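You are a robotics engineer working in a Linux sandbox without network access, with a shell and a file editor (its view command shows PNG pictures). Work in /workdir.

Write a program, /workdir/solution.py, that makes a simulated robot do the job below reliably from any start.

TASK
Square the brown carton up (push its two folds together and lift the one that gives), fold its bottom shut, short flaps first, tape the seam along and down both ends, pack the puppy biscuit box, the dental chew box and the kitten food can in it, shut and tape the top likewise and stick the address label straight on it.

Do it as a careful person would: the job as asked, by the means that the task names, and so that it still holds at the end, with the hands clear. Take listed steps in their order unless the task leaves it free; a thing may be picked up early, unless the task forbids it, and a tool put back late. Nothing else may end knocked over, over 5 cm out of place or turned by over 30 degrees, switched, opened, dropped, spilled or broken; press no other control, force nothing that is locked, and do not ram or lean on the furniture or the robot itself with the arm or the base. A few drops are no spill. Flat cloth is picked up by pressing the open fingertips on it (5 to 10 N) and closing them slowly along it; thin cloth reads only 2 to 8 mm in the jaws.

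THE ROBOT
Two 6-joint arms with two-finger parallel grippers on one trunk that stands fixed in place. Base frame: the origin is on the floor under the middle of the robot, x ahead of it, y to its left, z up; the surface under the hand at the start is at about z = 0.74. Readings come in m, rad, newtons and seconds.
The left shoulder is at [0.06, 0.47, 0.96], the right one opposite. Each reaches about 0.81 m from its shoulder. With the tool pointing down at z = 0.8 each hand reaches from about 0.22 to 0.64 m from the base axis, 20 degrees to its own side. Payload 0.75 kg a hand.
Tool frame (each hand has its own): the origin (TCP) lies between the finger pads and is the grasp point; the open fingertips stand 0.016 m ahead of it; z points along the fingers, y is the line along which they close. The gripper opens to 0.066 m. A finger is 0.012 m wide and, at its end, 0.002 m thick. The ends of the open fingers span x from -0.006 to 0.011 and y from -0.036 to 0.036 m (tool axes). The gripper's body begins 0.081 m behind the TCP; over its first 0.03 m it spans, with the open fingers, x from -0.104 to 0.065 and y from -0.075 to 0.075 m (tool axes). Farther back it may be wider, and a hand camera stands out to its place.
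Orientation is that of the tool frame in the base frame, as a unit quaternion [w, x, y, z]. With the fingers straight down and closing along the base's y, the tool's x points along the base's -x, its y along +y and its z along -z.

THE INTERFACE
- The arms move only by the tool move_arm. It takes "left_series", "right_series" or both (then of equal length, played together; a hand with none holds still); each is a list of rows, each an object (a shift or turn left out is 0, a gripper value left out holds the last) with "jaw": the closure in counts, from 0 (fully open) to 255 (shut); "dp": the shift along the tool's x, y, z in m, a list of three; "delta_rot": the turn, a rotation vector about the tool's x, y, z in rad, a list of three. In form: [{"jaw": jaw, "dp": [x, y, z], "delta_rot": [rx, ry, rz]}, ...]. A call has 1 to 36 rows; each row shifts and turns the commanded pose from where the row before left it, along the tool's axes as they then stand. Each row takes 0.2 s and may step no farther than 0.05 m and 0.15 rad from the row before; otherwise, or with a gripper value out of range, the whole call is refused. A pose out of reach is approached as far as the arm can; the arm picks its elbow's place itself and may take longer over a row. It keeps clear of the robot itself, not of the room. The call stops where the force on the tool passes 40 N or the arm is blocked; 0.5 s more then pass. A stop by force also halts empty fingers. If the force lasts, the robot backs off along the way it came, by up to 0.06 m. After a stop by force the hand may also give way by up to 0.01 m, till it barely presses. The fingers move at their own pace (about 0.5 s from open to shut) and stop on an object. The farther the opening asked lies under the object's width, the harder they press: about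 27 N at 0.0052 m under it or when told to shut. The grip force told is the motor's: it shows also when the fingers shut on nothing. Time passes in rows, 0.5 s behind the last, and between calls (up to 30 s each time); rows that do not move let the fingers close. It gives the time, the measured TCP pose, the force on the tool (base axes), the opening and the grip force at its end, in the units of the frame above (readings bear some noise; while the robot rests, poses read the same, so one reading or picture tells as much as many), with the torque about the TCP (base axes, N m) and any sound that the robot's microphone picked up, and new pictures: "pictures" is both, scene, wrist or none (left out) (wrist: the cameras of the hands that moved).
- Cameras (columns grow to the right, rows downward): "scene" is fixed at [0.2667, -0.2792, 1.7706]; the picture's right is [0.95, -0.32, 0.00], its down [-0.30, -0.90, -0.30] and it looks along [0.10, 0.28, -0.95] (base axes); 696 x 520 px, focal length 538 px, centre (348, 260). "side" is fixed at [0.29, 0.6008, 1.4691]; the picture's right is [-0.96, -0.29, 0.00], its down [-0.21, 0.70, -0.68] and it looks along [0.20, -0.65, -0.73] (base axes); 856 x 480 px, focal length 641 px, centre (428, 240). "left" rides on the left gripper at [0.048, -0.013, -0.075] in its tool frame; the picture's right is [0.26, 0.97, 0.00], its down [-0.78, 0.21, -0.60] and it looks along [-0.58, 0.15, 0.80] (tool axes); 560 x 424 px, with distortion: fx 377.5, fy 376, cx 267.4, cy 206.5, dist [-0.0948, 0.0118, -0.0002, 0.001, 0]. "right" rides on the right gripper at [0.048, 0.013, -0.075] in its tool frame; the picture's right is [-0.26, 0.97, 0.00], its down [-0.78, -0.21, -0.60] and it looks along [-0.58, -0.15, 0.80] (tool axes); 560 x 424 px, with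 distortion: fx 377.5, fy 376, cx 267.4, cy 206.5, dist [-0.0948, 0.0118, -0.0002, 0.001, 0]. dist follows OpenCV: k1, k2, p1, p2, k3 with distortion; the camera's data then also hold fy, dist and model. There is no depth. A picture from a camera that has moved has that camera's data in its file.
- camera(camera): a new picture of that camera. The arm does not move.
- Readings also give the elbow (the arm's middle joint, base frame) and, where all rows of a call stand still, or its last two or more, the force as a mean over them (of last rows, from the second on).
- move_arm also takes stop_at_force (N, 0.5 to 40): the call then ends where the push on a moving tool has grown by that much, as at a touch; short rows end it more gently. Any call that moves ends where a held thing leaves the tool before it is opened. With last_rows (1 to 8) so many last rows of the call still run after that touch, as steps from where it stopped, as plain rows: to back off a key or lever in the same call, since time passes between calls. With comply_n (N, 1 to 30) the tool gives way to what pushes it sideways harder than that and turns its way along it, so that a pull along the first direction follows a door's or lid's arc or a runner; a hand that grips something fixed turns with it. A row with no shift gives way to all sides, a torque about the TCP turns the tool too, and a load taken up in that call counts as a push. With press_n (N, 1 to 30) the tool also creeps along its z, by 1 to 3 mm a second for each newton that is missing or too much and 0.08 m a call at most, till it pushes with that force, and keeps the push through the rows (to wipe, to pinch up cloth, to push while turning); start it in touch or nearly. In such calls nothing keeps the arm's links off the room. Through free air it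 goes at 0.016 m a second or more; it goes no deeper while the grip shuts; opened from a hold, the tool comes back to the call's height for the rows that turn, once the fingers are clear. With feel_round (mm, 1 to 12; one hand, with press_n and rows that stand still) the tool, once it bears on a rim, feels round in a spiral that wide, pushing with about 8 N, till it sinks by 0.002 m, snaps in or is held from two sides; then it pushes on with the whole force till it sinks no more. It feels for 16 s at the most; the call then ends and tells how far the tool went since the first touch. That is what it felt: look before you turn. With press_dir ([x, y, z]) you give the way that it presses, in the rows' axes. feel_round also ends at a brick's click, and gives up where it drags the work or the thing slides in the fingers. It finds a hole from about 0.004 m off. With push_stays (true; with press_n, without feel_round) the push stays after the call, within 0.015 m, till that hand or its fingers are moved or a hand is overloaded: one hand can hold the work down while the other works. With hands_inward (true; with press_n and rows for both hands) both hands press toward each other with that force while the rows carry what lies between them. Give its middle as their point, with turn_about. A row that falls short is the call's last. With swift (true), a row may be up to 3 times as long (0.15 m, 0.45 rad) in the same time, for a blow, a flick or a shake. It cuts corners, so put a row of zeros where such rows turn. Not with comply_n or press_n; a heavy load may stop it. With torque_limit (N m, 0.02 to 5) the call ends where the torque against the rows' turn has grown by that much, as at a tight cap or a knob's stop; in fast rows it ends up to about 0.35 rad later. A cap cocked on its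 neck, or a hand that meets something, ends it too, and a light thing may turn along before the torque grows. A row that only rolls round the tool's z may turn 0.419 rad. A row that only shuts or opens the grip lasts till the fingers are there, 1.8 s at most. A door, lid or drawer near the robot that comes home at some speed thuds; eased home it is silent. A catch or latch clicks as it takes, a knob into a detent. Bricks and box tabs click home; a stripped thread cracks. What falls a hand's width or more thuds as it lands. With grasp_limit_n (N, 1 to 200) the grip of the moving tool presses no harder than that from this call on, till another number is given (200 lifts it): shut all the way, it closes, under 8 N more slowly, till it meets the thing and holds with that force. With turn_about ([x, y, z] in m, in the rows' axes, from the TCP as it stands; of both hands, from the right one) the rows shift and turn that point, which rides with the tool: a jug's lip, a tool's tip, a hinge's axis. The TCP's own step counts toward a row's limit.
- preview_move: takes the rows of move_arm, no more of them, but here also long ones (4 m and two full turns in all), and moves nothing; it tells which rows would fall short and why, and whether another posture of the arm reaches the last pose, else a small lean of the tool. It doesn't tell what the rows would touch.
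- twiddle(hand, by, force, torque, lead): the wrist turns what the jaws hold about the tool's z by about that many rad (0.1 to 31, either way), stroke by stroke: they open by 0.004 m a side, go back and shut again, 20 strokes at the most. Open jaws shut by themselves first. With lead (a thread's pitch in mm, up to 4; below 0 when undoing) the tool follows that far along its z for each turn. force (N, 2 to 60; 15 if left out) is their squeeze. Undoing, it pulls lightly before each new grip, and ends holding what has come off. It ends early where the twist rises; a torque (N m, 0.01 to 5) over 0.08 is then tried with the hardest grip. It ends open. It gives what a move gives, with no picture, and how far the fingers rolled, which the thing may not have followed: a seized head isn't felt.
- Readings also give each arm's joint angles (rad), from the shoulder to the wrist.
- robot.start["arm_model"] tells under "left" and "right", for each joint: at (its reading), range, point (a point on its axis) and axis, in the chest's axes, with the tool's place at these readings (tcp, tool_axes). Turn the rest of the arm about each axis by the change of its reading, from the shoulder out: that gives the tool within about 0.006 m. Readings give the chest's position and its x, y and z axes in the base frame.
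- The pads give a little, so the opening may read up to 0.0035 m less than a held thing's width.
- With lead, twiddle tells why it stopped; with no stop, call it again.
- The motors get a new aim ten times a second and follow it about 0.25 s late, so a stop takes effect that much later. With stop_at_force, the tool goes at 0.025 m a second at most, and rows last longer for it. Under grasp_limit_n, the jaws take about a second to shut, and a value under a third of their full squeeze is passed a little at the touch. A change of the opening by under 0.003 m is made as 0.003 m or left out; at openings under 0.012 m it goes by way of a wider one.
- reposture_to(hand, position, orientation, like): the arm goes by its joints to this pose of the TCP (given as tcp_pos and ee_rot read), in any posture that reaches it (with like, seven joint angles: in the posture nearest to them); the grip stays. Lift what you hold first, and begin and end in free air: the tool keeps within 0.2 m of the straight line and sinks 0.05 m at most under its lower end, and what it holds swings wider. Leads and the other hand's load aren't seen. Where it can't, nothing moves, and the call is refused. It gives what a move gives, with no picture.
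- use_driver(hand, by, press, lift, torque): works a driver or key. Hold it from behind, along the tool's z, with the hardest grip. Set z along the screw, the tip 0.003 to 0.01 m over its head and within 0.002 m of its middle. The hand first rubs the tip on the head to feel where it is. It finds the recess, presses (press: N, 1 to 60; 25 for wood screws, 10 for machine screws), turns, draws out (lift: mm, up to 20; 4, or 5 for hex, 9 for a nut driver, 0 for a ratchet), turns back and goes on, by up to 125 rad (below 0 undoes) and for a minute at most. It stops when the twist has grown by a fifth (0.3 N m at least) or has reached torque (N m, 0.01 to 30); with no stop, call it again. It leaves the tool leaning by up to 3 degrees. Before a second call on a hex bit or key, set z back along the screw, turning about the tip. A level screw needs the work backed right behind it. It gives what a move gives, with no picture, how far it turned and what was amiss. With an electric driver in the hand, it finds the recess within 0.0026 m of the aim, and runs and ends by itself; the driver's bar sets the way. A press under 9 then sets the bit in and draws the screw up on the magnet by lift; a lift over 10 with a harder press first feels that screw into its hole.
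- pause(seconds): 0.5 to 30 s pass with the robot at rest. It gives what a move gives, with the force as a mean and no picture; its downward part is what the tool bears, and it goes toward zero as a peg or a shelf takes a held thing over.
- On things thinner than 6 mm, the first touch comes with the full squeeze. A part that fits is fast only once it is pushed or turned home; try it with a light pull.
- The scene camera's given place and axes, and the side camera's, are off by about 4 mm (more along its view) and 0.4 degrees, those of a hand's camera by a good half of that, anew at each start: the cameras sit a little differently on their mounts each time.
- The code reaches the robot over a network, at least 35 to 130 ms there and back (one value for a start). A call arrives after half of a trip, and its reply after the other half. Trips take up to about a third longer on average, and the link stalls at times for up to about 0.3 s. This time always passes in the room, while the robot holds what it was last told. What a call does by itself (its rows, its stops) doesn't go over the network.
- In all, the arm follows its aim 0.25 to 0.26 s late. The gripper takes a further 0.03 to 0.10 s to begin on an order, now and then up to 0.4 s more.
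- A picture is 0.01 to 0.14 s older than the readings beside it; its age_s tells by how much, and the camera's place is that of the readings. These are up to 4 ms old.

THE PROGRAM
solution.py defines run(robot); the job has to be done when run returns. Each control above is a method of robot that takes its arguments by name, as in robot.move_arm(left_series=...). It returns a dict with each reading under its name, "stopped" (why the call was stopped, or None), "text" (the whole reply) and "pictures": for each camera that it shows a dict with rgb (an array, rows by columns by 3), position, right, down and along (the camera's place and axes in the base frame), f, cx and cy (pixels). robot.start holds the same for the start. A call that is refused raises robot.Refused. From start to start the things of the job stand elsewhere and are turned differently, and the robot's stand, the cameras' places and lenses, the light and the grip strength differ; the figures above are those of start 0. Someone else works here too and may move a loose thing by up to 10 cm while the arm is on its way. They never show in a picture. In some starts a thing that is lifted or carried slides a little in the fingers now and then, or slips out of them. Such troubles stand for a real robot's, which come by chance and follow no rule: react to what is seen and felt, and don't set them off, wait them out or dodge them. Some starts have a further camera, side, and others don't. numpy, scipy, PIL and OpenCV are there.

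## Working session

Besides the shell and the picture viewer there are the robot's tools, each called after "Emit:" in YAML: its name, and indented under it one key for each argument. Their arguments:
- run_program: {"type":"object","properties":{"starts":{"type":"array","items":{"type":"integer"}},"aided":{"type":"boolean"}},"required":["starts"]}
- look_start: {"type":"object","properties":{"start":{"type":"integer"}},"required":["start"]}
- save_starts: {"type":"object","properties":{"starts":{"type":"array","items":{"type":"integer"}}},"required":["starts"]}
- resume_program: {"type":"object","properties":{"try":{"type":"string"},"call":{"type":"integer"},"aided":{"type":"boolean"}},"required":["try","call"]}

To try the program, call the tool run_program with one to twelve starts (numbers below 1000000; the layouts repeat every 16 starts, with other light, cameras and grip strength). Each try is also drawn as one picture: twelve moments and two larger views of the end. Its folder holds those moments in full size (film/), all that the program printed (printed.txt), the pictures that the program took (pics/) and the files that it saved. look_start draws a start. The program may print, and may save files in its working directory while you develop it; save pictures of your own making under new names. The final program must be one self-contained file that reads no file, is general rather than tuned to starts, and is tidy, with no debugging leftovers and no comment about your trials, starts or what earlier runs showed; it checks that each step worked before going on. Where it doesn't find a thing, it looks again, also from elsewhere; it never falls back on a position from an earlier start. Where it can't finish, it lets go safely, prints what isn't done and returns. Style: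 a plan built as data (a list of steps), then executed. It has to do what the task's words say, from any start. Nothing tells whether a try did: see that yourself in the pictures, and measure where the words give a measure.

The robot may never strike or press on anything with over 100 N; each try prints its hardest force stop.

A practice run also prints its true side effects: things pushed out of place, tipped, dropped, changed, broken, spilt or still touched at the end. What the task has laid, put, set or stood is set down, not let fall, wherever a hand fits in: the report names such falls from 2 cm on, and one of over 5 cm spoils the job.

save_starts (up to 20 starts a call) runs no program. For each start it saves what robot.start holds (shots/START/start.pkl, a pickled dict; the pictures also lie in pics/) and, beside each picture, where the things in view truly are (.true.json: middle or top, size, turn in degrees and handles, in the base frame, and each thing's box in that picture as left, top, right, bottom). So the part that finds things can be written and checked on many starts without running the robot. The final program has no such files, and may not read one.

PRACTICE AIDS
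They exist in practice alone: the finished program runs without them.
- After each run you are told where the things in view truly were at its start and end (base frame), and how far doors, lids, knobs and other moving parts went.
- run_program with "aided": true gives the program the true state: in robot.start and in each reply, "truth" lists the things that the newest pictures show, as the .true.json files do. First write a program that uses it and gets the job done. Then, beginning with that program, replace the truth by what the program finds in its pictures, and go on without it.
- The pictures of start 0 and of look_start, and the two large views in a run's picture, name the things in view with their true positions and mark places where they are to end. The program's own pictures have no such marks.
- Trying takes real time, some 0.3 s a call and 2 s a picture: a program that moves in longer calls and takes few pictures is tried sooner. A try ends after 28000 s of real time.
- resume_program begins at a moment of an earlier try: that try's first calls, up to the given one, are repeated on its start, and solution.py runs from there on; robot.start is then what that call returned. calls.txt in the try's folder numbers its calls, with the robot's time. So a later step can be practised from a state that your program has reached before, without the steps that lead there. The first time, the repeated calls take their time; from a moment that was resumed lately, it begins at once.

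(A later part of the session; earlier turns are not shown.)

```bash
cd /workdir; cat src/g_steps.py
```

```text
# ---------------------------------------------------------------- the steps

SHORT, LONG_ONES = (4, 6), (5, 7)
UPRIGHT = tuple((k, ()) for k in range(3, 8))
GENTLE_GRIP = 12
END_VIEWS = ((0.29, 0.13, 0.17), (0.25, 0.17, 0.2), (0.22, 0.2, 0.17), (0.22, 0.1, 0.26), (0.15, 0.25, 0.25))
LYING = dict(x=(0.44, 0.46, 0.42, 0.40), y=(-0.11, -0.09, -0.13, -0.07, -0.15, -0.04, -0.01), yaw=(90, 85, 95))
ACROSS = dict(x=(0.40, 0.42, 0.38, 0.44, 0.36), y=(-0.15, -0.13, -0.17, -0.11, -0.19, -0.09), yaw=(-90, -80, -100, -70))
ASLANT = dict(x=(0.40, 0.42, 0.38, 0.44, 0.36), y=(-0.14, -0.12, -0.16, -0.1, -0.18, -0.2), yaw=(-25, -32, -18, -40))


def bring(job, places, *writers):
    """Slide the carton to one of some places, unless the scripts can be done well enough where it is."""
    carton = job.carton
    mover, bearable = (dragging, 12) if carton.stance == "lying" else (shifting, 1.5)
    choices = {name: values for writer in writers for name, values in getattr(writer, "func", writer).options.items()}

    def scripts(there, writers, **values):
        return [leg for writer in writers
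                for leg in writer(there, **{name: values[name] for name in getattr(writer, "func", writer).options})]

    def write(x, y, yaw, **values):
        there = carton.at(x, y, rad(yaw))
        return scripts(carton, [functools.partial(mover, goal=there.frame)], **values) + scripts(there, writers, **values)

    best = None
    for _ in range(3):
        here = math.inf
        if min(places["yaw"]) - 10 < deg(carton.state[2]) < max(places["yaw"]) + 10:
            here = job.weigh(functools.partial(scripts, carton, writers), choices, (carton,))[0]
        if here < bearable:
            return
        if best is None:
            best, values = job.weigh(write, {**places, **choices, **mover.options}, (carton,))
        if here < 1.3 * best + bearable:
            return
        goal = spot(values["x"], values["y"], rad(values["yaw"]))
        job.do(mover, carton, goal=goal)
        carton.move_to(goal)
        job.look(carton)


def square_up(job):
    carton, bite = job.carton, next(job.bites)
    if carton.state[3] > rad(130):
        bring(job, LYING, functools.partial(squaring, bite=bite))
    write = job.approach(carton, HANDS, lambda: job.choose(squaring, carton, bite=bite))
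    flat, barred = carton.state[3] > rad(174), carton.state[3] > rad(100)
    carton.expect(loose=[(3, (75, 90, 105, 120, 135, 150, 165, 178))])
    job.perform(write()[1:])
    carton.state[:2] -= barred * write.keywords["slide"] * carton.frame[:2, 0]
    carton.state[3] = rad(125 if flat else 90)
    job.look(carton)


def is_square(job):
    return abs(deg(job.carton.state[3]) - 90) < 7


def tumble(job, writer, stance, turn, **angles):
    """Turn the carton on to another side and see how it has come to stand."""
    carton = job.carton
    write = job.choose(writer, carton)
    try:
        job.perform(write())
    finally:
        carton.doubt()
        carton.stance = stance
        carton.move_to(spot(write.keywords["x"], write.keywords["y"], rad(write.keywords["yaw"] + turn)))
        carton.expect(**angles)
    job.look(carton)


def stand_up(job):
    tumble(job, standing_up, "on flaps", -90, skew=180 - deg(job.carton.state[3]), loose=UPRIGHT)


def turn_over(job):
    tumble(job, turning_over, "on bottom", 0, flaps=(0, 0, 0, 0), loose=UPRIGHT[1:])


def stands(stance):
    return lambda job: job.carton.stance == stance


def fold_short_flaps(job):
    carton = job.carton
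    bring(job, ACROSS, folding_short_flaps)
    job.do(folding_short_flaps, carton)
    carton.expect(flaps=(78, 0, 78, 0), skew=90, loose=[(3, ()), (5, ()), (7, ()), *[(k, (0, 30, 55)) for k in SHORT]])
    job.look(carton)


def short_flaps_lie(job):
    return all(job.carton.state[k] > rad(62) for k in SHORT)


def measure_grip(job):
    """How the gun, which slips round as it is lifted, sits in the right hand."""
    tool, held = job.robot.right.pose, Thing("tape gun", job.gun.own, 0)
    held.shape = lambda state: placed(tool @ inv(gun_grip(*state)), job.gun.own)
    held.spread = vec(4, 0.003, 0.003)
    job.views = [job.eyes.shoot(camera) for camera in (*HANDS, *job.eyes.fixed)]
    found = [refine(held, vec(lean, 0.05, 0.016), job.views, [Solid(job.parts())]) for lean in (42, 50, 58)]
    return gun_grip(*max(found, key=lambda result: result[1])[0])


def fold_long_flaps(job):
    carton = job.carton
    bring(job, ASLANT, folding_long_flaps, holding_shut, functools.partial(taping, gun=job.gun, grip=gun_grip(*GUN_HANGS)))
    job.do(folding_long_flaps, carton)
    carton.expect(flaps=(87, 50, 87, 50), skew=90, loose=[(k, (10, 30)) for k in LONG_ONES])
    job.look(carton)


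def long_flaps_lean(job):
    return all(job.carton.state[k] > rad(42) for k in LONG_ONES)


def tape(job):
    carton, gun = job.carton, job.gun
    job.do(holding_shut, carton)
    carton.expect(flaps=(90, 90, 90, 90), skew=90)
    job.look(carton, RIGHT)
    job.perform(job.approach(gun, RIGHT, lambda: job.choose(taking_the_gun, gun))()[1:])
    job.perform(job.choose(taping, carton, gun, grip=gun_grip(*GUN_HANGS))()[:1])
    job.do(taping, carton, gun, grip=measure_grip(job))
    job.do(laying_the_gun_down, gun)
    job.find(gun, RIGHT)
    K = carton.frame
    job.travel({hand: job.viewpoint(hand, [apply(K, [-side * x, side * y, carton.top + z]) for x, y, z in END_VIEWS],
                                    apply(K, [-side * LONG / 2, 0, carton.top - 0.02])) for hand, side in SIDE.items()},
               dict.fromkeys(HANDS, OPEN))
    if not job.find(carton, [*HANDS, *job.eyes.fixed]):
        job.look(carton)


def is_taped(job):
    """Whether the pictures show the tape, which is yellower than the card, all along the seam and on both ends."""
    carton, end = job.carton, LONG / 2 + BOARD
    places = [(x, carton.top, Z) for x in np.linspace(-0.1, 0.1, 5)]
    places += [(side * end, carton.top - 0.03, side * X) for side in (-1, 1)]
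    for x, z, face in places:
        line, found = apply(carton.frame, [(x, y, z) for y in (-0.06, 0.06, -0.005, 0.005)]), []
        for view in job.views:
            px = view.project(line)[None]
            if sample(view.clear, px).all() and unit(view.T[:3, 3] - line[2]) @ carton.frame[:3, :3] @ face > 0.25:
                _, green, blue = np.log(sample(cv2.blur(view.rgb, (5, 5)), px)[0] + 8.0).T
                found.append(min((green - blue)[2:]) - min((green - blue)[:2]))
        if found and max(found) < 0.15:
            return False
    return True


def pack(job, k):
    good, carton = job.goods[k], job.carton
    turns = dict(choices=dict(turn=TURNS[:2] if good.period else TURNS))
    job.robot.grip_limit = GENTLE_GRIP
    job.look(good, LEFT, far=0.3)
    if solve("right", good.frame @ good_grip(good, 0, 0) @ pose(-0.06 * Z))[0][2] < 0.7:
        write = job.approach(good, LEFT, lambda: job.choose(passing_over, good, **turns))
        job.perform(write()[1:])
        good.move_to(spot(write.keywords["x"], write.keywords["y"], rad(write.keywords["yaw"])))
        job.watch(good.frame[:3, 3] + 0.15 * Y, LEFT)
    job.perform(job.approach(good, RIGHT, lambda: job.choose(packing, good, carton, room=0.02, **turns))()[1:])
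    job.robot.grip_limit = FULL_GRIP
    good.lift = 2 * BOARD
    good.move_to(carton.frame @ pose([*good.slot, 0]))
    job.look(good, RIGHT, far=0.33, steep=80)
    job.look(carton)


def is_packed(job, k):
    x, y, _ = apply(inv(job.carton.frame), job.goods[k].frame[:3, 3])
    return abs(x) < LONG / 2 and abs(y) < WIDE / 2


def count_goods(job):
    """From here on what is in the carton moves with it."""
    job.things = [thing for thing in job.things if thing not in job.goods]


def stick_label(job):
    carton, label = job.carton, job.label
    job.look(label, LEFT, far=0.25, steep=65)
    job.perform(job.approach(label, LEFT, lambda: job.choose(labelling, label, carton))()[1:])
    job.do(smoothing, carton)
    job.look(carton)


Step = namedtuple("Step", "what act done tries")
SHUTTING = [Step("fold the short flaps of the {}", fold_short_flaps, short_flaps_lie, 3),
            Step("fold the long flaps of the {}", fold_long_flaps, long_flaps_lean, 3),
            Step("tape the {}", tape, is_taped, 2)]
PLAN = [Step("find the things", Job.survey, lambda job: all(thing.parts for thing in job.things), 1),
        Step("square the carton up", square_up, is_square, 8),
        Step("stand the carton up", stand_up, stands("on flaps"), 2),
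        *[step._replace(what=step.what.format("bottom")) for step in SHUTTING],
        Step("turn the carton over", turn_over, stands("on bottom"), 2),
        *[Step(f"pack the {name}", functools.partial(pack, k=k), functools.partial(is_packed, k=k), 3)
          for k, name in enumerate(("puppy biscuit box", "dental chew box", "kitten food can"))],
        Step("check the contents", count_goods, lambda job: True, 1),
        *[step._replace(what=step.what.format("top")) for step in SHUTTING],
        Step("stick the address label on", stick_label, lambda job: True, 2)]


def recover(job):
    """Get clear, put back what the hands carry and see where the carton is."""
    job.back_off()
    for hand, arm in job.robot.arm.items():
        thing = arm.load.thing
        if thing is job.gun:
            job.do(laying_the_gun_down, thing)
        elif thing in job.goods:
            job.perform(standing_on_table(thing, hand, arm.load.grip, thing.frame))
    job.robot.grip_limit = FULL_GRIP
    job.look(job.carton)


def carry_out(job, step):
    """Do a step until it shows as done. Returns whether it does."""
    for _ in range(step.tries):
        try:
            step.act(job)
        except Failure as failure:
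            print(f"Trouble, trying to {step.what}: {failure}.")
            try:
                recover(job)
            except Failure as failure:
                print(f"Could not recover: {failure}.")
                return False
        if step.done(job):
            return True
    return False


def run(robot):
    job = Job(robot)
    for k, step in enumerate(PLAN):
        if not carry_out(job, step):
            print("Not done: " + "; ".join(rest.what for rest in PLAN[k:]) + ".")
            return
    print("The carton is packed, taped and labelled.")
```

```bash
cd /workdir; cat src/f_scripts.py
```

```text
# ---------------------------------------------------------------- the scripts

LEFT, RIGHT, NO_PUSH = ("left",), ("right",), np.zeros(3)
GUN_HANGS, HANDLE_WIDTH = (49, 0.05, 0.016), 0.022
LABEL_BITE, LABEL_LANE = 0.011, 0.042


def holds(hand, width, name):
    """A check that the jaws have something of that width between them."""
    def check(robot):
        if not width - 0.007 < robot.arm[hand].width < width + 0.004:
            raise Failure(f"the {hand} hand has no proper hold of the {name}")
    return check


def arrived(hands, within, what):
    """A check that hands got to their goals."""
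    def check(robot):
        if any(np.linalg.norm(robot.arm[hand].miss) > within for hand in hands):
            raise Failure(f"something is in the way of {what}")
    return check


@options(along=(0, 0.02, -0.02, 0.035, -0.035), left_tilt=(0, 15, 30, 42, -15), right_tilt=(0, 15, -15, 25), left_roll=(1, -1),
         right_roll=(1, -1), slide=(0, 0.03, 0.05, 0.07, 0.09, 0.12, 0.14))
def squaring(carton, bite, along, left_tilt, right_tilt, left_roll, right_roll, slide):
    """Push the lying carton's folds together and lift the right one, while the left fingertips bar the other.

    A flat carton is taken by its fold's edge, at the height bite, and left half open. An open one is taken between
    the fingers and bent far past square, as it springs back; if it is nearly square, it needs no bar.
    """
    F, now = carton.frame, 180 - math.degrees(carton.state[3])
    ahead, fork, flat, barred = F[:3, 0], 0.04, now < 6, now < 80
    now = 2 if flat else now

    def slid(angle):
        return -barred * np.interp(angle, (max(now, 30), max(now + 8, 72)), (0, slide))

    def left(angle, out=0.0, up=0.0):
        z = rx(-rad(left_tilt)) @ slant(-Z, -X, np.interp(angle, (45, 90), (25, 44)))
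        return F @ tip([LONG / 2 + 0.001 + slid(angle) + out, along, 0.003 + up],
                       aim(z, x=left_roll * np.cross(Z, z)))

    def right(angle, out=0.0, up=0.0):
        lean = np.interp(angle, (20, 60), (22, 45)) if flat else 22
        point = vec(slid(angle) - LONG / 2 - out, along, 2 * BOARD + up) + WIDE * slant(-X, Z, angle)
        if flat:
            point[2] -= 0.014 - bite + 0.0001 * abs(right_tilt)
        else:
            point += fork * math.sin(rad(lean)) * vec(math.tan(rad(min(90 - angle, lean))), 0, -1) - BOARD * X
        R = rx(-rad(right_tilt)) @ aim(slant(-Z, X, lean), y=right_roll * X)
        return F @ tip(point + right_roll * fork / 2 * R[:, 1], R)

    def both(angle, out=0.0, up=0.0, **more):
        return dict(dict(left=left(angle, out, up)) if barred else {}, right=right(angle, out, up), **more)

    def squeezing(angle, force=None, **more):
        across = (force or np.interp(angle, (2, 8, 20, 40, 70), (20, 22, 12, 5, 3))) * ahead
        down = np.interp(angle, (30, 45, 80, 92), (0, 1.5, 2, 5))
        return both(angle, push=dict(left=-barred * across, right=across - down * Z),
                    speed=0.005 if angle < 35 else 0.008, **more)

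    def caught(robot):
        if (robot.right.miss - robot.left.miss) @ ahead > 0.018:
            raise Failure("a fingertip slipped off the carton's fold")

    def opened(robot):
        if (robot.right.miss - robot.left.miss) @ ahead < -0.004:
            raise Failure("the carton tilts and does not open")

    loose = dict.fromkeys(HANDS, NO_PUSH)
    script = [both(now, 0.012, 0.08, travel=True, jaws=dict(left=OPEN, right=OPEN)),
              both(now, 0.009, 0.06, jaws=dict(left=SHUT, right=fork), dwell=2),
              both(now, 0.009, 0.02, speed=0.012, feel=HANDS)]
    if barred:
        touching = dict(left=left(now, 0.009, -0.002), push=dict(left=-3 * Z), speed=0.005)
        if flat:
            touching.update(right=right(now, 0.011, 0.001 - bite), push=dict.fromkeys(HANDS, -3 * Z))
        script += [dict(touching, feel=HANDS), dict(dwell=1, feel=HANDS),
                   both(now, 0.009, push=loose, speed=0.004)]
    script += [both(now, 0.001, speed=0.004), squeezing(now, 8 if flat else None, dwell=1, check=caught)]
    if flat:
        letting_down = [both(2, push=dict(left=-5 * ahead, right=5 * ahead), speed=0.008),
                        both(2, 0.012, 0.002, push=loose, speed=0.005)]
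        return script + [
            squeezing(2, check=caught), squeezing(8, check=caught), *map(squeezing, (14, 20)),
            squeezing(30, check=opened, otherwise=letting_down), dict(check=caught),
            *map(squeezing, (40, 50, 60, 72)), squeezing(85, dwell=8),
            dict(right=[shifted(right(angle), (slid(85) - slid(angle)) * ahead) for angle in (72, 60, 48, 36)],
                 push=loose, speed=0.005),
            dict(left=0.01 * ahead + 0.06 * Z, right=0.05 * Z - 0.03 * ahead, speed=0.012,
                 sweep=skin(carton.shape(np.where(np.arange(8) == 3, rad(160), carton.state)), 0.05) + slid(85) * ahead)]
    return script + [
        *[squeezing(angle) for angle in (14, 20, 30, 40, 50, 60, 72, 82, 92) if angle > now],
        dict(right=right(97), push=dict(left=NO_PUSH, right=1.5 * ahead - 7 * Z), speed=0.008),
        dict(left=[left(92) @ pose(-0.04 * Z), left(92, up=0.1) @ pose(-0.14 * Z)]) if barred else {},
        dict(right=[right(angle) for angle in (105, 115, 124, 135)], push=dict(right=ahead - 6 * Z), speed=0.008,
             dwell=12),
        dict(right=[right(angle) for angle in (122, 110, 98, 88)], push=dict(right=NO_PUSH), speed=0.006),
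        dict(right=right(84, 0.01, 0.06), speed=0.015)]


@options(left_along=(0, 0.04, -0.04, 0.08), right_along=(0, 0.04, -0.04), left_lean=(20, 30, 40), left_swivel=(0, 25, 50),
         left_drag_roll=(1, -1), right_drag_roll=(1, -1), apart=(0.2, 0.15))
def dragging(carton, goal, left_along, right_along, left_lean, left_swivel, left_drag_roll, right_drag_roll, apart):
    """Press the lying carton flat with both hands and slide it to a goal frame."""
    z = rz(rad(left_swivel)) @ slant(-Z, -X, left_lean)
    grips = dict(left=tip([0.09, left_along, 0.011], aim(z, x=left_drag_roll * np.cross(Z, z))),
                 right=tip([0.09 - apart, right_along, 0.014], aim(slant(-Z, X, 10), x=right_drag_roll * Y)))
    own, height = apply(inv(carton.frame), skin(carton.parts, 0.05)), WIDE * math.sin(carton.state[3])

    def both(done, up=0.0, force=0.0, **more):
        T = shifted(between(carton.frame, goal, done), up * Z)
        return dict({hand: T @ grips[hand] for hand in HANDS}, push=dict.fromkeys(HANDS, -force * Z), speed=0.008, **more)

    return [both(0, height + 0.05, travel=True, jaws=dict.fromkeys(HANDS, SHUT)), both(0, height + 0.012, feel=HANDS),
            both(0, force=6, dwell=1, feel=HANDS),
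            *[both(done, force=6, turn=0.04, sweep=apply(between(carton.frame, goal, done), own)) for done in (0.5, 1)],
            dict(feel=HANDS), dict(dwell=2), both(1, 0.012), both(1, height + 0.05)]


def tumbling(carton, start, half, angle, end, squeeze, roll, tilts, left_roll):
    """Squeeze the carton between the hands and turn it about the line between them, no higher than it needs.

    The open right hand drives, the shut left one is a pivot. start is the frame midway between them, with y to the
    left; end is the frame of the carton's middle when it is set down, with y to the left.
    """
    middle = apply(inv(start), carton.body(carton.state)[:3, 3])
    end = end @ pose(-ry(angle) @ middle - 0.002 * Z)
    own, shares = apply(inv(start), skin(carton.parts, 0.05)), np.linspace(0, 1, round(abs(angle) / 0.26) + 1)
    depths = [-(own @ ry(angle * done)[2]).min() for done in shares]
    pivot = aim(slant(-Y, -Z, tilts[0]), x=-Z) @ rz(rad(left_roll))

    def midway(done, z=None):
        M = between(start, end, done)
        return M if z is None else shifted(M, (z - M[2, 3]) * Z)

    def hands(done, z=None, out=0.0):
        turned = rad(roll) + angle * done
        tilt = rad(np.interp(done, (0, 1), tilts[1:])) * math.cos(turned)
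        return dict(left=midway(done, z) @ tip((half + out) * Y + 0.005 * pivot[:, 0], pivot),
                    right=midway(done, z) @ tip(-(half + out) * Y, ry(turned) @ aim(Y, x=-Z) @ ry(tilt)))

    def carrying(done, z=None):
        across = midway(done)[:3, 1]

        def held(robot):
            if (robot.right.miss - robot.left.miss) @ across > 0.016:
                raise Failure("the carton is not between the hands")

        return dict(hands(done, z), push=dict(left=-squeeze * across, right=squeeze * across), speed=0.012, turn=0.12,
                    sweep=apply(midway(done, z) @ pose(R=ry(angle * done)), own), check=held)

    return [dict(hands(0, start[2, 3] + 0.08, 0.04), travel=True, jaws=dict(left=SHUT, right=0.06)),
            dict(hands(0, out=0.015), feel=HANDS),
            dict(hands(0), speed=0.005),
            dict(push=carrying(0)["push"], dwell=1, feel=HANDS),
            *[carrying(done, TABLE + 0.022 + max(depths[k:])) for k, done in enumerate(shares)],
            dict(carrying(1), speed=0.008, dwell=1),
            dict(hands(1, out=0.02), push=dict(left=NO_PUSH, right=NO_PUSH), speed=0.008, may_stop=True),
            dict(hands(1, end[2, 3] + 0.1, 0.04))]


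@options(x=(0.40, 0.42, 0.38, 0.44, 0.36), y=(-0.16, -0.14, -0.18, -0.12, -0.2, -0.1, -0.23), yaw=(0, -10, 10),
         roll=(90, -90, 60, -60), above=(0.015, 0.025, 0.035, 0.045), left_tilt=(10, 20, 30), right_tilt=(0, 8, 15),
         left_roll=(0, 40, -40))
def standing_up(carton, x, y, yaw, roll, above, left_tilt, right_tilt, left_roll):
    """Stand the lying tube on its top flaps. The right fingers, one over the other, keep it from folding."""
    start = pose(carton.body(carton.state)[:3, 3] + above * Z, rz(carton.state[2] - math.pi / 2))
    end = shifted(spot(x, y, rad(yaw)), (FLAP + LONG_HINGE) * Z)
    return tumbling(carton, start, LONG / 2 + BOARD, math.pi / 2, end, 7, roll, (left_tilt, 0, right_tilt), left_roll)


@options(x=(0.40, 0.42, 0.38, 0.44, 0.36), y=(-0.25, -0.22, -0.19, -0.16, -0.13), yaw=(0, -10, 10, -20, 20),
         way=((1, 14), (-1, -14), (1, -166), (-1, 166)), left_tilt=(10, 20, 30), first_tilt=(8, 15, 22),
         last_tilt=(15, 22, 8), left_roll=(0, 40, -40))
def turning_over(carton, x, y, yaw, way, left_tilt, first_tilt, last_tilt, left_roll):
    """Turn the carton end over end on to its taped bottom."""
    start = shifted(carton.frame, (carton.middle - 0.016) * Z)
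    end = shifted(spot(x, y, rad(yaw)), (LONG_HINGE + BOARD / 2) * Z)
    return tumbling(carton, start, WIDE / 2 + BOARD, way[0] * math.pi, end, 10, way[1],
                    (left_tilt, first_tilt, last_tilt), left_roll)


@options(flap=(3, 1), roll=(1, -1), along=(0, -0.04, 0.04), lean=(0, -20, 20), bow=(0, -0.03, -0.06, 0.03))
def shifting(carton, goal, flap, roll, along, lean, bow):
    """Pinch an upright long flap and slide the carton to a goal frame."""
    K, side = carton.frame, 2 - flap
    point = vec(along, side * (WIDE + BOARD) / 2, carton.middle + LONG_HINGE)
    grip = pose(point + (FLAP - 0.022) * slant(Z, -side * Y, deg(carton.state[4 + flap])),
                aim(slant(-Z, X, lean), y=roll * Y))
    own = apply(inv(K), skin(carton.parts, 0.05))
    frames = [shifted(between(K, goal, done), bow * math.sin(math.pi * done) * Y) for done in np.linspace(0, 1, 7)[1:]]
    return [dict(right=shifted(K @ grip, 0.06 * Z), travel=True, jaws=dict(right=0.045)),
            dict(right=K @ grip, speed=0.012, check=arrived(RIGHT, 0.012, "pinching the flap")),
            dict(jaws=dict(right=SHUT), dwell=3),
            *[dict(right=T @ grip, sweep=apply(T, own), speed=0.012, turn=0.07) for T in frames],
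            dict(dwell=1),
            dict(jaws=dict(right=0.045), dwell=3, may_stop=True),
            dict(right=shifted(goal @ grip, 0.06 * Z))]


@options(left_short_roll=(1, -1), right_short_roll=(1, -1), short_lean=(0, 8, -8))
def folding_short_flaps(carton, left_short_roll, right_short_roll, short_lean):
    """Bend both short flaps in at once, far enough for them to stay nearly flat."""
    K, rolls = carton.frame, dict(left=left_short_roll, right=right_short_roll)
    peak = 136 if carton.stance == "on flaps" else 126

    def both(angle, force=0.0, out=0.0):
        leg = dict(push={}, speed=0.007)
        for hand, flap in (("left", 2), ("right", 0)):
            inward, at = SIDE[hand] * X, max(angle, deg(carton.state[4 + flap]))
            hinge, face = (carton.middle + SHORT_HINGE) * Z - inward * (LONG + BOARD) / 2, slant(-inward, Z, at)
            lean = np.interp(at, (0, 90, 125, 136), (50, 36, 29, 23)) + short_lean
            leg[hand] = K @ tip(hinge + 0.066 * slant(Z, inward, at) + (BOARD + out) * face,
                                aim(slant(-Z, inward, lean), x=rolls[hand] * inward))
            leg["push"][hand] = -force * K[:3, :3] @ face
        return leg

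    return [dict(both(-20, out=0.04), travel=True, jaws=dict(left=SHUT, right=SHUT)),
            dict(both(-20, out=0.012), speed=0.012, feel=HANDS),
            *[both(angle, np.interp(angle, (0, 8, 30), (0, 2.5, 6))) for angle in (0, 8, 16, 30, 45, 60, 75, 90, 105, 118)],
            dict(both(peak, 6), dwell=25),
            both(110, 2.5), both(90), both(70),
            dict(both(60, out=0.04), speed=0.02)]


@options(left_swivel=(0, -15, 15, -30, 30), right_swivel=(0, 15, -15, 30, -30), press_end=(1, -1),
         press_way=((1, -24, -0.058), (-1, 4, -0.005), (1, -16, -0.052), (-1, 14, -0.003), (1, -4, -0.042)),
         press_swivel=(0, 10, -10))
def folding_long_flaps(carton, left_swivel, right_swivel, press_end, press_way, press_swivel):
    """Bend the long flaps down in turn, by their edges, so that the carton does not slide. The short flaps, which
    would jam the first one, are held flat meanwhile."""
    K, swivels = carton.frame, dict(left=left_swivel, right=right_swivel)

    def edge(hand, angle, force=0.0, up=0.0, **more):
        """The flank of the fingers lies on the flap's edge."""
        inward, at = -SIDE[hand] * Y, max(angle, deg(carton.state[6 - SIDE[hand]]))
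        pitch = np.interp(at, (38, 55, 86), (4, 20, 44))
        R = rz(rad(swivels[hand])) @ aim(slant(inward, -Z, pitch), x=-Z)
        point = (carton.middle + LONG_HINGE + up) * Z - inward * (WIDE + BOARD) / 2
        point += FLAP * slant(Z, inward, at) + BOARD / 2 * math.sin(rad(at)) * Z
        return {hand: K @ pose(point - R @ vec(0.012, 0, TIP - 0.016), R), "speed": 0.006,
                "push": {hand: force * K[:3, :3] @ slant(-Z, inward, max(18 - pitch, 0))}, **more}

    def landing(hand):
        return [edge(hand, -20, up=0.012, speed=0.012, feel=(hand,)), edge(hand, -20, 5, feel=(hand,)), edge(hand, 12, 8)]

    def finishing(hand):
        return [*[edge(hand, angle, 5.5) for angle in (46, 55, 65, 76)],
                edge(hand, 86, 5.5, dwell=22, check=arrived((hand,), 0.016, "a long flap")),
                edge(hand, 72, 2), edge(hand, 58), edge(hand, 46),
                {hand: K[:3, :3] @ vec(0, 0.05 * SIDE[hand], 0.06), "speed": 0.015}]

    def press(z, force=0.0, **more):
        """One open fingertip is on one short flap, and the flank of the other finger on the other one's edge."""
        roll, lean, lane = press_way
        R = rz(rad(press_swivel)) @ rx(rad(lean)) @ aim(slant(-Z, press_end * X, 20), x=roll * Y)
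        upper = vec(press_end * 0.048, lane, carton.middle + SHORT_HINGE + z)
        return dict(right=K @ tip(upper - 0.035 * press_end * np.sign(R[0, 1]) * R[:, 1], R),
                    push=dict(right=-force * Z), shun=[carton.flap(3), carton.flap(1), carton.flap(1, 33)], **more)

    return [dict(edge("left", -20, up=0.04), right=press(0.14)["right"], travel=True, jaws=dict(left=SHUT, right=OPEN)),
            press(0.055, feel=RIGHT), press(0.03, speed=0.008),
            press(-0.005, 5, speed=0.005, dwell=1, check=arrived(RIGHT, 0.012, "pressing the short flaps")),
            *landing("left"), edge("left", 24, 8), edge("left", 36, 7, dwell=1),
            press(0.01, speed=0.008), press(0.14), *finishing("left"),
            edge("right", -20, up=0.04, travel=True, jaws=dict(right=SHUT)), *landing("right"),
            edge("right", 24, 8), edge("right", 36, 7), *finishing("right")]


@options(hold_roll=(1, -1), hold_pitch=(45, 55, 62, 38), hold_swivel=(0, -15, 15))
def holding_shut(carton, hold_roll, hold_pitch, hold_swivel):
    """Press both long flaps shut with the open left hand, at the near end of the seam."""
    def left(z, force=0.0, **more):
        R = rz(rad(hold_swivel)) @ aim(slant(X, -Z, hold_pitch), x=hold_roll * Z)
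        return dict(dict(left=carton.frame @ tip([-0.09, 0, carton.top + 0.002 + z], R), push=dict(left=-force * Z),
                         speed=0.005), **more)

    return [left(0.1, travel=True, jaws=dict(left=OPEN)), left(0.07, speed=0.012, feel=LEFT),
            left(0.045), left(0.033, 4), left(0.018, 8), left(0, 10),
            left(0, 18, dwell=1, bear=LEFT, check=arrived(LEFT, 0.015, "holding the flaps shut"))]


def gun_grip(lean=40, along=0.056, height=0.02, swivel=0):
    """The tool's pose in the gun's frame."""
    return pose([along, 0, height], rz(rad(swivel)) @ aim(slant(-Z, X, lean), x=X))


@options(swivel=(0, 5, -5, 10, -10, 15, -15))
def taking_the_gun(gun, swivel):
    T = gun.frame @ gun_grip(swivel=swivel)
    held = holds("right", HANDLE_WIDTH, gun.name)
    return [dict(right=shifted(T, 0.13 * Z), travel=True, jaws=dict(right=OPEN)),
            dict(right=shifted(T, 0.04 * Z), jaws=dict(right=0.046), speed=0.015, feel=RIGHT),
            dict(right=T, speed=0.01, check=arrived(RIGHT, 0.012, "the gun's handle")),
            dict(jaws=dict(right=SHUT), dwell=5, check=held),
            dict(right=shifted(T, 0.01 * Z), load=dict(right=Load(gun, gun_grip(), 0.45)), speed=0.005),
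            dict(right=shifted(T, 0.04 * Z), load=dict(right=Load(gun, gun_grip())), speed=0.005, dwell=3),
            dict(right=shifted(T, 0.1 * Z), load=dict(right=Load(gun, gun_grip(*GUN_HANGS))), speed=0.012, check=held)]


@options(swivel=(0, 5, -5, 10, -10, 15, -15))
def laying_the_gun_down(gun, swivel):
    T = gun.frame @ gun_grip(swivel=swivel)
    return [dict(right=shifted(T, 0.1 * Z), travel=True),
            dict(right=shifted(T, 0.05 * Z), speed=0.012),
            dict(right=shifted(T, 0.012 * Z), load=dict(right=Load(gun, gun_grip(), 0.45)), speed=0.005),
            dict(right=T, load=dict(right=Load()), speed=0.005, dwell=1),
            dict(jaws=dict(right=0.046), dwell=3, may_stop=True),
            dict(right=shifted(T, 0.06 * Z)), dict(right=shifted(T, 0.13 * Z), jaws=dict(right=OPEN), dwell=2)]


@options(last_lead=(76, 72, 69, 66, 62, 56), aside_swivel=(-55, -35, -75), aside_roll=(-1, 1), rise=(0.03, 0.06, 0.09))
def taping(carton, gun, grip, last_lead, aside_swivel, aside_roll, rise):
    """Roll the gun up the far wall, along the seam and down the near wall, and draw it off till the tape parts.
    It steps over the corners, where it would jump if it pressed. The left hand holds the flaps and moves aside half way."""
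    K, end, top = carton.frame, LONG / 2 + BOARD, carton.top - 0.001

    def roller(x, z, lead, normal=90, force=0.0, out=0.0, **more):
        """The roller touches the point x, z from the direction normal; the handle is ahead of it by the lead angle."""
        face, R = slant(X, Z, normal), ry(-rad(lead)) @ np.column_stack([-Z, X, -Y])
        centre = vec(x, 0, top + z) + (ROLLER_RADIUS + out) * face
        push = {} if force is None else dict(right=-force * K[:3, :3] @ face)
        return dict(dict(right=K @ pose(centre - R @ ROLLER, R) @ grip, push=push, speed=0.005, turn=0.05), **more)

    def laying(*place, force=None, **more):
        return roller(*place, force, until="rip", **more)

    def aside(up, out=0.0):
        return K @ tip([-0.03 - out, 0.066 + out, top + 0.006 + up], aim(rz(rad(aside_swivel)) @ X - Z, x=aside_roll * Z))

    def sticks(robot):
        if "rip" not in robot.heard:
            raise Failure("the tape does not stick to the carton")

    leads = np.linspace(min(last_lead + 7, 78), last_lead, 3)
    return [roller(end, 0.02, 0, 0, out=0.04, travel=True, load=dict(right=Load(gun, grip, touch=ROLLER))),
            roller(end, -TAPE_TAIL, -6, 0, out=0.012, speed=0.01, feel=RIGHT),
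            laying(end, -TAPE_TAIL, -6, 0, force=6), laying(end, -0.032, -6, 0), laying(end, -0.01, -6, 0, check=sticks),
            roller(end, -0.008, -6, 0, out=0.008), roller(end, 0, 4, 45, out=0.012),
            roller(end - 0.016, 0, 16, out=0.01, feel=RIGHT),
            laying(end - 0.018, 0, 18, 90, force=7),
            *[roller(x, 0, 22, 90, 7, feel=RIGHT) for x in (0.07, 0.03, -0.015)],
            dict(left=K[:3, :3] @ vec(-0.015, 0, 0.035), push=dict(left=NO_PUSH), speed=0.008),
            dict(left=aside(0.07, 0.04), travel=True, jaws=dict(left=SHUT)),
            dict(left=aside(0.025)),
            dict(left=aside(0), push=dict(left=-8 * Z), speed=0.008),
            dict(bear=LEFT), dict(push=dict(left=-18 * Z)),
            roller(-0.055, 0, 24, 90, 7, feel=RIGHT), roller(-0.095, 0, 30, 90, 7, feel=RIGHT),
            roller(-end - 0.006, 0, 36, 90, 4),
            roller(-end, 0, 48, 160, 1, out=0.012), roller(-end, -0.007, leads[0], 180, out=0.012, feel=RIGHT),
            laying(-end, -0.008, leads[0], 180, force=6.5),
            laying(-end, -0.023, leads[1], 180), laying(-end, -0.038, leads[2], 180),
            roller(-end, -0.038, last_lead, 180, out=0.012),
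            roller(-end, rise / 2 - TAPE_TAIL, 30, 180, out=0.05, turn=0.08),
            roller(-end, rise - TAPE_TAIL, 20, 180, out=0.11, dwell=2),
            dict(left=0.06 * Z, right=0.06 * Z, push=dict(left=NO_PUSH), speed=0.012)]


def good_grip(good, turn, pitch, along=0.0):
    """The tool's pose in the frame of a box or can that it holds across its width."""
    return pose([along, 0, good.size[2] - 0.007], rz(rad(turn)) @ aim(slant(-Z, X, pitch), y=Y))


def taking(good, hand, grip, away):
    """Take a box or can, draw it away (x, y) from what overhangs it and lift it."""
    start, held = good.frame @ grip, holds(hand, good.size[1], good.name)
    return [{hand: shifted(start, 0.085 * Z), "travel": True, "jaws": {hand: OPEN}},
            {hand: shifted(start, 0.035 * Z), "speed": 0.015, "feel": (hand,)},
            {hand: start, "speed": 0.01, "check": arrived((hand,), 0.012, f"the {good.name}")},
            {"jaws": {hand: SHUT}, "dwell": 6, "check": held},
            {hand: [shifted(start, vec(*away, z)) for z in (0.015, 0.04, 0.065)], "load": {hand: Load(good, grip)},
             "speed": 0.015, "check": held}]


def setting_down(good, hand, way):
    """Lower a box or can through some tool poses, let it go at the last and rise to the height of the first."""
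    held, free = holds(hand, good.size[1], good.name), arrived((hand,), 0.014, f"the {good.name}")
    return [{hand: way[0], "travel": True, "feel": (hand,), "check": held},
            *[{hand: T, "speed": 0.012, "check": lambda robot: (held(robot), free(robot))} for T in way[1:]],
            {"jaws": {hand: min(OPEN, good.size[1] + 0.012)}, "load": {hand: Load()}, "dwell": 3, "may_stop": True},
            {hand: (way[0][2, 3] - way[-1][2, 3] + 0.02) * Z, "speed": 0.018}]


def standing_on_table(good, hand, grip, goal):
    return setting_down(good, hand, [shifted(goal @ grip, z * Z) for z in (0.05, 0.0)])


TURNS = (0, 180, 90, -90, 45, -45, 135, -135)
AWAYS = ((0, 0), (-0.025, 0), (0, -0.025), (-0.02, -0.02), (0.025, 0), (0, 0.025))


@options(turn=TURNS, pitch=(0, 15, -15, 28, -28), away=AWAYS, x=(0.34, 0.36, 0.32, 0.38, 0.3, 0.41),
         y=(-0.04, -0.06, -0.02, -0.08, 0.0), yaw=tuple(range(0, 360, 30)))
def passing_over(good, turn, pitch, away, x, y, yaw):
    """Set a box or can down with the left hand where the right one can take it."""
    goal, grip = spot(x, y, rad(yaw)), good_grip(good, turn, pitch)
    room = [drum(0, 0, 0.085, (0.11, 0.13))] + good.own
    return [*taking(good, "left", grip, away), *standing_on_table(good, "left", grip, goal),
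            dict(sweep=apply(goal, skin(room, 0.04)))]


@options(turn=TURNS, end=(0, 180), pitch=(0, 10, -10, 20, -20), along=(0, 0.015, -0.015), away=AWAYS)
def packing(good, carton, turn, end, pitch, along, away):
    """Set a box or can down in its slot. The hand only just fits between the long flaps, so it leans over and goes in
    by a zigzag: first the fingers, then the lower end of its body, then the upper end."""
    (x, y), grip = good.slot, good_grip(good, turn, pitch, along if good.period else 0)
    side, lean = math.copysign(1, y), rad(24)
    T = pose([x, 0, 2 * BOARD + 0.003 + good.size[1] / 2 * math.sin(lean)], rx(side * lean) @ rz(rad(end - turn))) @ grip
    _, tip_y, tip_z = apply(T, TIP * Z)
    way = [carton.frame @ shifted(T, [0, side * out - tip_y, z - tip_z]) for out, z in (
        (0.025, 0.24), (0.03, 0.195), (0.048, 0.175), (0.048, 0.125), (0.034, 0.105), (0.034, 0.065), (0.04, tip_z))]
    ends = [part for k in (0, 2) for part in carton.parts[3 * k:3 * k + 2]]
    return [*taking(good, "right", grip, away), *[dict(leg, shun=ends) for leg in setting_down(good, "right", way)]]


@options(roll=(1, -1), pitch=(30, 25, 36))
def labelling(label, carton, roll, pitch):
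    """Peel the label off its feeder by the end that stands over, and lay it beside the seam, far end first."""
    R, back, K = aim(slant(X, -Z, pitch), y=roll * Z), -label.frame[:3, 0], carton.frame
    grip = tip([LABEL_BITE - LABEL_LENGTH / 2, 0, FEEDER_HEIGHT], R)
    hanging = Thing(label.name, [block((-0.045, 0.04), (-0.04, 0.04), (0, FEEDER_HEIGHT))], 0, mass=0)

    def left(x, z):
        return K @ tip([x + LABEL_BITE - LABEL_LENGTH / 2, LABEL_LANE, carton.top + z], R)

    return [dict(left=shifted(label.frame @ grip, 0.05 * back + 0.06 * Z), travel=True, jaws=dict(left=OPEN)),
            dict(left=shifted(label.frame @ grip, 0.03 * back), jaws=dict(left=0.03), speed=0.015, feel=LEFT),
            dict(left=label.frame @ grip, speed=0.008),
            dict(jaws=dict(left=SHUT), dwell=5),
            *[dict(left=away * back + up * Z, speed=0.005) for away, up in ((0.015, 0.03), (0.02, 0.03), (0.06, 0.08))],
            dict(left=left(0.007, 0.12), travel=True, load=dict(left=Load(hanging, grip)), feel=LEFT),
            dict(left=left(0.007, 0.09), load=dict(left=Load()), speed=0.01, feel=LEFT),
            dict(left=[left(0.007, 0.06), left(0.002, 0.04), left(0, 0.025), left(0, 0.014)], speed=0.005)]


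@options(right_roll=(1, -1), right_lean=(15, 5, 25), left_roll=(1, -1), left_lean=(35, 25, 45))
def smoothing(carton, right_roll, right_lean, left_roll, left_lean):
    """Pin the laid label, let it go and stroke it down from the middle to each end while the other hand holds."""
    axes = dict(left=aim(slant(-Z, X, left_lean), y=left_roll * Y), right=aim(slant(-Z, -X, right_lean), y=right_roll * Y))
    K = carton.frame

    def at(hand, x, z, force=0.0, **more):
        return {hand: K @ tip([x, LABEL_LANE, carton.top + z], axes[hand]), "push": {hand: -force * Z}, "speed": 0.008,
                **more}

    def strokes(hand):
        middle, end = SIDE[hand] * 0.004, -SIDE[hand] * 0.05
        return [leg for opening in (0.018, 0.052) for leg in (
            at(hand, middle, 0.015, jaws={hand: opening}, dwell=1), at(hand, middle, 0.001, 4), at(hand, end, 0.001, 4),
            at(hand, end, 0.015))]

    return [at("right", 0.045, 0.07, travel=True, jaws=dict(right=0.03)),
            at("right", 0.045, 0.02, feel=RIGHT), at("right", 0.045, 0.001, 12, feel=RIGHT),
            dict(jaws=dict(left=0.008), dwell=3, may_stop=True),
            dict(left=K[:3, :3] @ vec(-0.035, 0, 0.01), speed=0.004, may_stop=True),
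            dict(left=K[:3, :3] @ vec(-0.04, 0, 0.06)),
            at("left", -0.01, 0.06, travel=True), at("left", 0, 0.02, feel=LEFT), *strokes("left"),
            at("left", -0.045, 0.001, 12, feel=LEFT), at("right", 0.045, 0.015), *strokes("right"),
            dict(left=0.07 * Z, right=0.07 * Z, push=dict(left=NO_PUSH), speed=0.012)]
```

```bash
cd /workdir; cat src/e_job.py
```

```text
# ---------------------------------------------------------------- looking, weighing up and moving

UNWORKABLE, LIKING, HARDEST_PRESS = 1000, 0.03, 10.5
UNSURVEYED = [block((0.175, 1.2), (-1, 1), (0.7, 0.88)), block((0.64, 1.2), (-1, 1), (0.7, 1.2))]
SURVEY = [  # for the left and the right camera: where it is, where it looks and its roll
    (((0.33, 0.20, 1.12), (0.42, 0.15, 0.76), 0), ((0.35, -0.45, 1.12), (0.47, -0.48, 0.76), 0)),
    (((0.45, 0.30, 1.10), (0.40, 0.05, 0.76), 90), ((0.48, -0.40, 1.10), (0.42, -0.15, 0.76), -90)),
    (((0.28, 0.35, 1.05), (0.58, 0.10, 0.80), 0), ((0.28, -0.13, 1.08), (0.55, 0.05, 0.78), 0)),
    (((0.25, 0.05, 1.10), (0.48, -0.15, 0.76), -45), ((0.30, -0.38, 1.10), (0.70, -0.15, 0.85), 60)),
    (((0.30, 0.08, 1.15), (0.70, 0.00, 0.85), 45), ((0.25, -0.28, 1.15), (0.45, -0.22, 0.76), -45)),
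    (((0.48, 0.14, 1.12), (0.35, 0.08, 0.76), -90), ((0.42, -0.22, 1.12), (0.47, -0.48, 0.76), 90)),
    (((0.42, 0.22, 1.20), (0.48, -0.15, 0.76), 0), ((0.48, -0.22, 1.12), (0.35, -0.22, 0.76), 150)),
    (((0.22, 0.25, 1.15), (0.45, -0.05, 0.78), 0), ((0.24, -0.48, 1.15), (0.48, -0.12, 0.78), 0))]


def options(**values):
    """Lists the values, best first, that may be chosen for the arguments of a function that writes a script.

    A script is a list of legs (see lay_out), which may also have these entries:
    travel: get there by any free way; load: what the hands carry from now on; sweep: points of a thing that is moved;
    feel: hands that correct their offset after the leg; bear: the same, along the push alone;
    until: a sound that the right hand, after a quiet moment, presses harder for;
    may_stop: go on after a stop; check: called after the leg;
    otherwise: the legs that back out where the check fails; shun: parts of a handled thing that are not to be touched.
    """
    def mark(write):
        write.options = values
        return write
    return mark


def motion(leg):
    return {key: leg[key] for key in ("left", "right", "push", "jaws", "speed", "turn", "dwell") if key in leg}


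def burden(margins):
    """What margins cost: nothing from 1 up, and under 0 they cannot be worked with."""
    return sum(UNWORKABLE * (1 - 0.3 * m) if m < 0 else (1 - m) ** 4 for m in margins if m < 1)


class Job:
    """The robot with all that it knows of the table."""

    def __init__(self, link):
        self.robot = Robot(link)
        self.eyes = Eyes(self.robot)
        self.carton, self.gun, self.label = Carton(), gun(), label()
        self.goods = [Good("puppy biscuit box", (0.105, 0.052, 0.038), "orange+white", (0.0, -0.05)),
                      Good("dental chew box", (0.08, 0.045, 0.032), "green+white", (0.036, 0.05)),
                      Good("kitten food can", (0.056, 0.056, 0.038), "purple+white", (-0.043, 0.05))]
        self.things = [self.carton, self.gun, self.label] + self.goods
        self.edge, self.furniture, self.ground, self.views = None, STAND, UNSURVEYED, []
        self.bites = itertools.cycle((0.008, 0.0065, 0.0095, 0.005))

    def parts(self, *but):
        """The parts of the things on the table."""
        but += tuple(arm.load.thing for arm in self.robot.arm.values())
        return [part for thing in self.things if thing not in but for guess in [thing] + thing.doubts
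                for part in guess.parts]

    def travel(self, goals, jaws=None):
        self.robot.travel(self.furniture + self.ground + self.parts(), goals, jaws)

    def viewpoint(self, hand, eyes, target, roll=None):
        """A tool pose that shows a target from the first of some places that it can, at a roll or with little ado."""
        arm, solid = self.robot.arm[hand], Solid(self.furniture + self.ground + self.parts())
        for eye in eyes:
            poses = self.eyes.poses(hand, np.asarray(eye), np.asarray(target))
            found = [(np.abs(q - arm.q).max() if roll is None else abs(wrap(15 * k - roll, 360)), k, q)
                     for k, (q, slack) in enumerate(solve(hand, T) for T in poses) if slack > 0.15]
            for _, k, q in sorted(found):
                if solid.distances(np.vstack(arm_skin(hand, q, OPEN))).min() > 0.02:
                    return poses[k]
        raise Failure(f"the {hand} hand finds no place to look from")

    def watch(self, target, hands=HANDS, far=0.36, swing=0, steep=52):
        """Turn the hands' cameras on a point, each from its own side or swung round from there."""
        goals = {}
        for hand in hands:
            x, y, _ = SHOULDER[hand] - target
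            goals[hand] = self.viewpoint(hand, [
                target + far * more * rz(math.atan2(y, x) - SIDE[hand] * rad(round_)) @ slant(X, Z, steep + up)
                for more in (1, 1.3, 1.7) for round_ in (swing, swing / 2, 20, 0) for up in (0, 12, -12)], target)
        self.travel(goals, {hand: OPEN for hand in hands if not self.robot.arm[hand].load.thing})

    def find(self, thing, cameras, **search):
        """Take pictures and find a thing in them. Returns whether it was found."""
        self.views = [self.eyes.shoot(camera) for camera in cameras]
        return locate(thing, self.views, self.parts(thing), **search)

    def look(self, thing, hands=HANDS, **how):
        """Find a thing anew; where it does not show, look again from elsewhere."""
        target = skin(thing.parts, 0.05).mean(0)
        for elsewhere in ({}, dict(swing=45, far=0.45), dict(swing=-30, steep=70, far=0.45)):
            self.watch(target, hands, **{**how, **elsewhere})
            if self.find(thing, [*hands, *self.eyes.fixed], reach=(0.2, 0.2) if elsewhere else (0.12, 0.12)):
                return
        raise Failure(f"the {thing.name} is not to be seen")

    def searches(self):
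        """For each thing in turn: the state round which it is looked for, how far off and how far turned."""
        yield self.carton, (0.43, -0.1, rad(90), rad(178), 0, 0, 0, 0), (0.17, 0.22), 0.6
        yield self.gun, (0.38, -0.45, 0), (0.17, 0.22), 0.8
        yield self.label, (0.55, 0.12, 0), (0.14, 0.22), 0.6
        for good in self.goods:
            yield good, (0.42, self.label.state[1] - 0.01, 0), (0.2, 0.2), 4

    def survey(self):
        """Take pictures from all round, calibrate the arms by them and find the table and the things."""
        for hand in HANDS:
            self.robot.anchor(hand)
        views = []
        for pair in SURVEY:
            self.travel({hand: self.viewpoint(hand, [eye], target, roll)
                         for hand, (eye, target, roll) in zip(HANDS, pair)})
            views += [self.eyes.shoot(hand) for hand in HANDS]
        views += [self.eyes.shoot(camera) for camera in self.eyes.fixed]
        self.eyes.calibrate(views)
        self.edge = table_edge(views)
        for thing, near, reach, turn in self.searches():
            if not locate(thing, views, self.parts(thing), vec(*near), reach, turn):
                thing.state = vec(*near)
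                self.look(thing)
        self.furnish()

    def furnish(self):
        """Keep off the cards at the back of the table and what stands about to the left."""
        self.furniture = STAND + [block((self.edge + 0.44, 1.2), (-1, 1), (0.7, 1.05))]
        self.ground = [block((self.edge, 1.2), (-1, 1), (0.6, TABLE)),
                       block((self.edge, 1.2), (self.label.state[1] + 0.09, 1), (0.6, TABLE + 0.085))]

    def strain(self, script, touched, room, enough):
        """How near a script takes the arms to their limits, to things and to each other. Stops counting at enough."""
        solid, arms = Solid(self.furniture + self.parts(*touched)), self.robot.arm
        stations = {hand: [(arm.goal, arm.push, arm.opening)] for hand, arm in arms.items()}
        joints, loads, cost = {h: a.q for h, a in arms.items()}, {h: a.load for h, a in arms.items()}, 0
        for leg in script:
            loads.update(leg.get("load", {}))
            if "sweep" in leg:
                resting = np.append(leg["sweep"][leg["sweep"][:, 2] < TABLE + 0.01, 0], 1)
                cost += 3 * burden([(solid.distances(leg["sweep"]).min() + 0.003) / room,
                                    (np.percentile(resting, 15) - self.edge + 0.01) / 0.03])
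            hands = [hand for hand in HANDS if hand in leg]
            stations = {hand: way[-1:] for hand, way in stations.items()}
            coarse = 99 if "travel" in leg else 1
            lay_out(stations, **{**motion(leg), "push": None, "dwell": 0, "speed": 0.05 * coarse, "turn": 0.3 * coarse})
            for k in range(1, len(stations["left"]) if hands else 0):
                margins = []
                for hand in hands:
                    T, _, opening = stations[hand][k]
                    last, (joints[hand], slack) = joints[hand], solve(hand, T)
                    tips, body = arm_skin(hand, joints[hand], opening)
                    margins += [slack / 0.25, (1.6 * coarse - np.abs(joints[hand] - last).max()) / 0.8,
                                (solid.distances(np.vstack([tips, apply(T, loads[hand].skin)])).min() + 0.008) / room,
                                (min(solid.distances(body).min(), body[:, 2].min() - TABLE) + 0.003) / room]
                    if "shun" in leg:
                        margins.append((Solid(leg["shun"]).distances(np.vstack([tips, body])).min() + 0.003) / room)
                right = arm_parts("right", joints["right"], stations["right"][k][2])
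                right += placed(stations["right"][k][0], loads["right"].parts)
                left = np.vstack(arm_skin("left", joints["left"], stations["left"][k][2]))
                cost += burden(margins + [(Solid(right).distances(left).min() + 0.005) / 0.025])
                if cost >= enough:
                    return cost
            for hand, push in leg.get("push", {}).items():
                led = joints[hand] + give(hand, joints[hand], loads[hand], push)
                cost += burden([(Solid(STAND).distances(arm_skin(hand, led, OPEN)[1]).min() - 0.012) / 0.012,
                                solve(hand, forward(hand, led)[0])[1] / 0.1])
        return cost

    def weigh(self, write, choices, touched, room=0.025):
        """Choose among values for a script's arguments: one at a time and, if that is not enough, several at random.

        Returns the cost and the values.
        """
        counts, costs, random = [len(some) for some in choices.values()], {}, np.random.default_rng(0)

        def values(picks):
            return {name: choices[name][k] for name, k in zip(choices, picks)}

        def better(best, picks):
            liking, bar = LIKING * sum(picks), costs.get(best, math.inf)
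            if picks not in costs and liking < bar:
                costs[picks] = liking + self.strain(write(**values(picks)), touched, room, bar - liking)
            return picks if costs.get(picks, math.inf) < bar - 1e-9 else best

        best, start, leaps = better(None, (0,) * len(counts)), None, 0
        while start != best:
            start = best
            for n, count in enumerate(counts):
                for k in range(count):
                    best = better(best, best[:n] + (k,) + best[n + 1:])
            while start == best and leaps < min(60 * costs[best] - 30, 300):
                leaps += 1
                changed = random.random(len(counts)) < 3 / (len(counts) + 2)
                best = better(best, tuple(np.where(changed, random.integers(counts), best).tolist()))
        return costs[best], values(best)

    def choose(self, write, *things, touched=None, room=0.025, choices=None, **given):
        """The easiest way to do something with things: a function that writes its script for where they then are."""
        fixed = functools.partial(write, *things, **given)
        cost, values = self.weigh(fixed, {**write.options, **(choices or {})}, touched or things, room)
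        if cost >= UNWORKABLE:
            raise Failure(f"the arms have no room for {write.__name__.replace('_', ' ')}")
        return functools.partial(fixed, **values)

    def approach(self, thing, hands, plan):
        """Hover over a thing, with the first leg of a planned script, until a close look shows it where it is expected.

        Returns the function that writes the script.
        """
        for _ in range(4):
            write, expected = plan(), thing.frame
            self.perform(write()[:1])
            if not self.find(thing, hands):
                self.look(thing, hands)
            elif gap(expected, thing.frame)[0] < 0.02 and gap(expected, thing.frame)[1] < 0.15:
                return write
        raise Failure(f"the {thing.name} is never where it was seen")

    def perform(self, script):
        robot, pending = self.robot, []

        def flush():
            if pending:
                robot.move(*pending)
                pending.clear()

        for leg in script:
            if "until" in leg:
                pending.append(dict(dwell=6))
            if leg.keys() & {"load", "travel", "may_stop", "until"}:
                flush()
                robot.heard = ""
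            for hand, load in leg.get("load", {}).items():
                robot.arm[hand].load = load
            if "travel" in leg:
                self.travel({hand: leg[hand] for hand in HANDS if hand in leg}, leg.get("jaws"))
            elif motion(leg) and not ("may_stop" in leg and robot.move(motion(leg), may_stop=True)):
                pending.append(motion(leg))
            if leg.keys() & {"feel", "bear", "check", "until"}:
                flush()
            while leg.get("until", "") not in robot.heard and np.linalg.norm(robot.right.push) < HARDEST_PRESS:
                robot.move(dict(push=dict(right=robot.right.push + 1.2 * unit(robot.right.push)), dwell=2))
            for hand in leg.get("bear", ()):
                robot.arm[hand].feel(steering=0)
            for hand in leg.get("feel", ()):
                robot.arm[hand].feel()
            try:
                leg.get("check", bool)(robot)
            except Failure:
                self.perform(leg.get("otherwise", []))
                raise
        flush()

    def back_off(self):
        """Stop pushing, let go of what is pinched, and draw the hands back and up till they are clear."""
        robot, ways = self.robot, {}
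        for hand, arm in robot.arm.items():
            arm.stay()
            if arm.load.thing and arm.load.mass and arm.width < 0.004:
                arm.load = Load()
            if not arm.load.thing and arm.opening < arm.width - 0.002:
                arm.opening = min(OPEN, arm.width + 0.014)
            ways[hand], solid = [arm.goal], Solid(self.ground + self.parts())
            level = abs(arm.goal[2, 2]) < 0.8 and not arm.load.thing
            for k, shift in enumerate([-0.01 * arm.goal[:3, 2]] * (3 * level) + [0.01 * Z] * 22):
                T = shifted(ways[hand][-1], shift)
                q, slack = solve(hand, T)
                if slack > 0.1 and (k < 5 or solid.distances(arm.skin(q)).min() < 0.04):
                    ways[hand].append(T)
        robot.move(dict(dwell=3), may_stop=True)
        robot.move(ways, may_stop=True)

    def do(self, write, *things, **how):
        self.perform(self.choose(write, *things, **how)())
```

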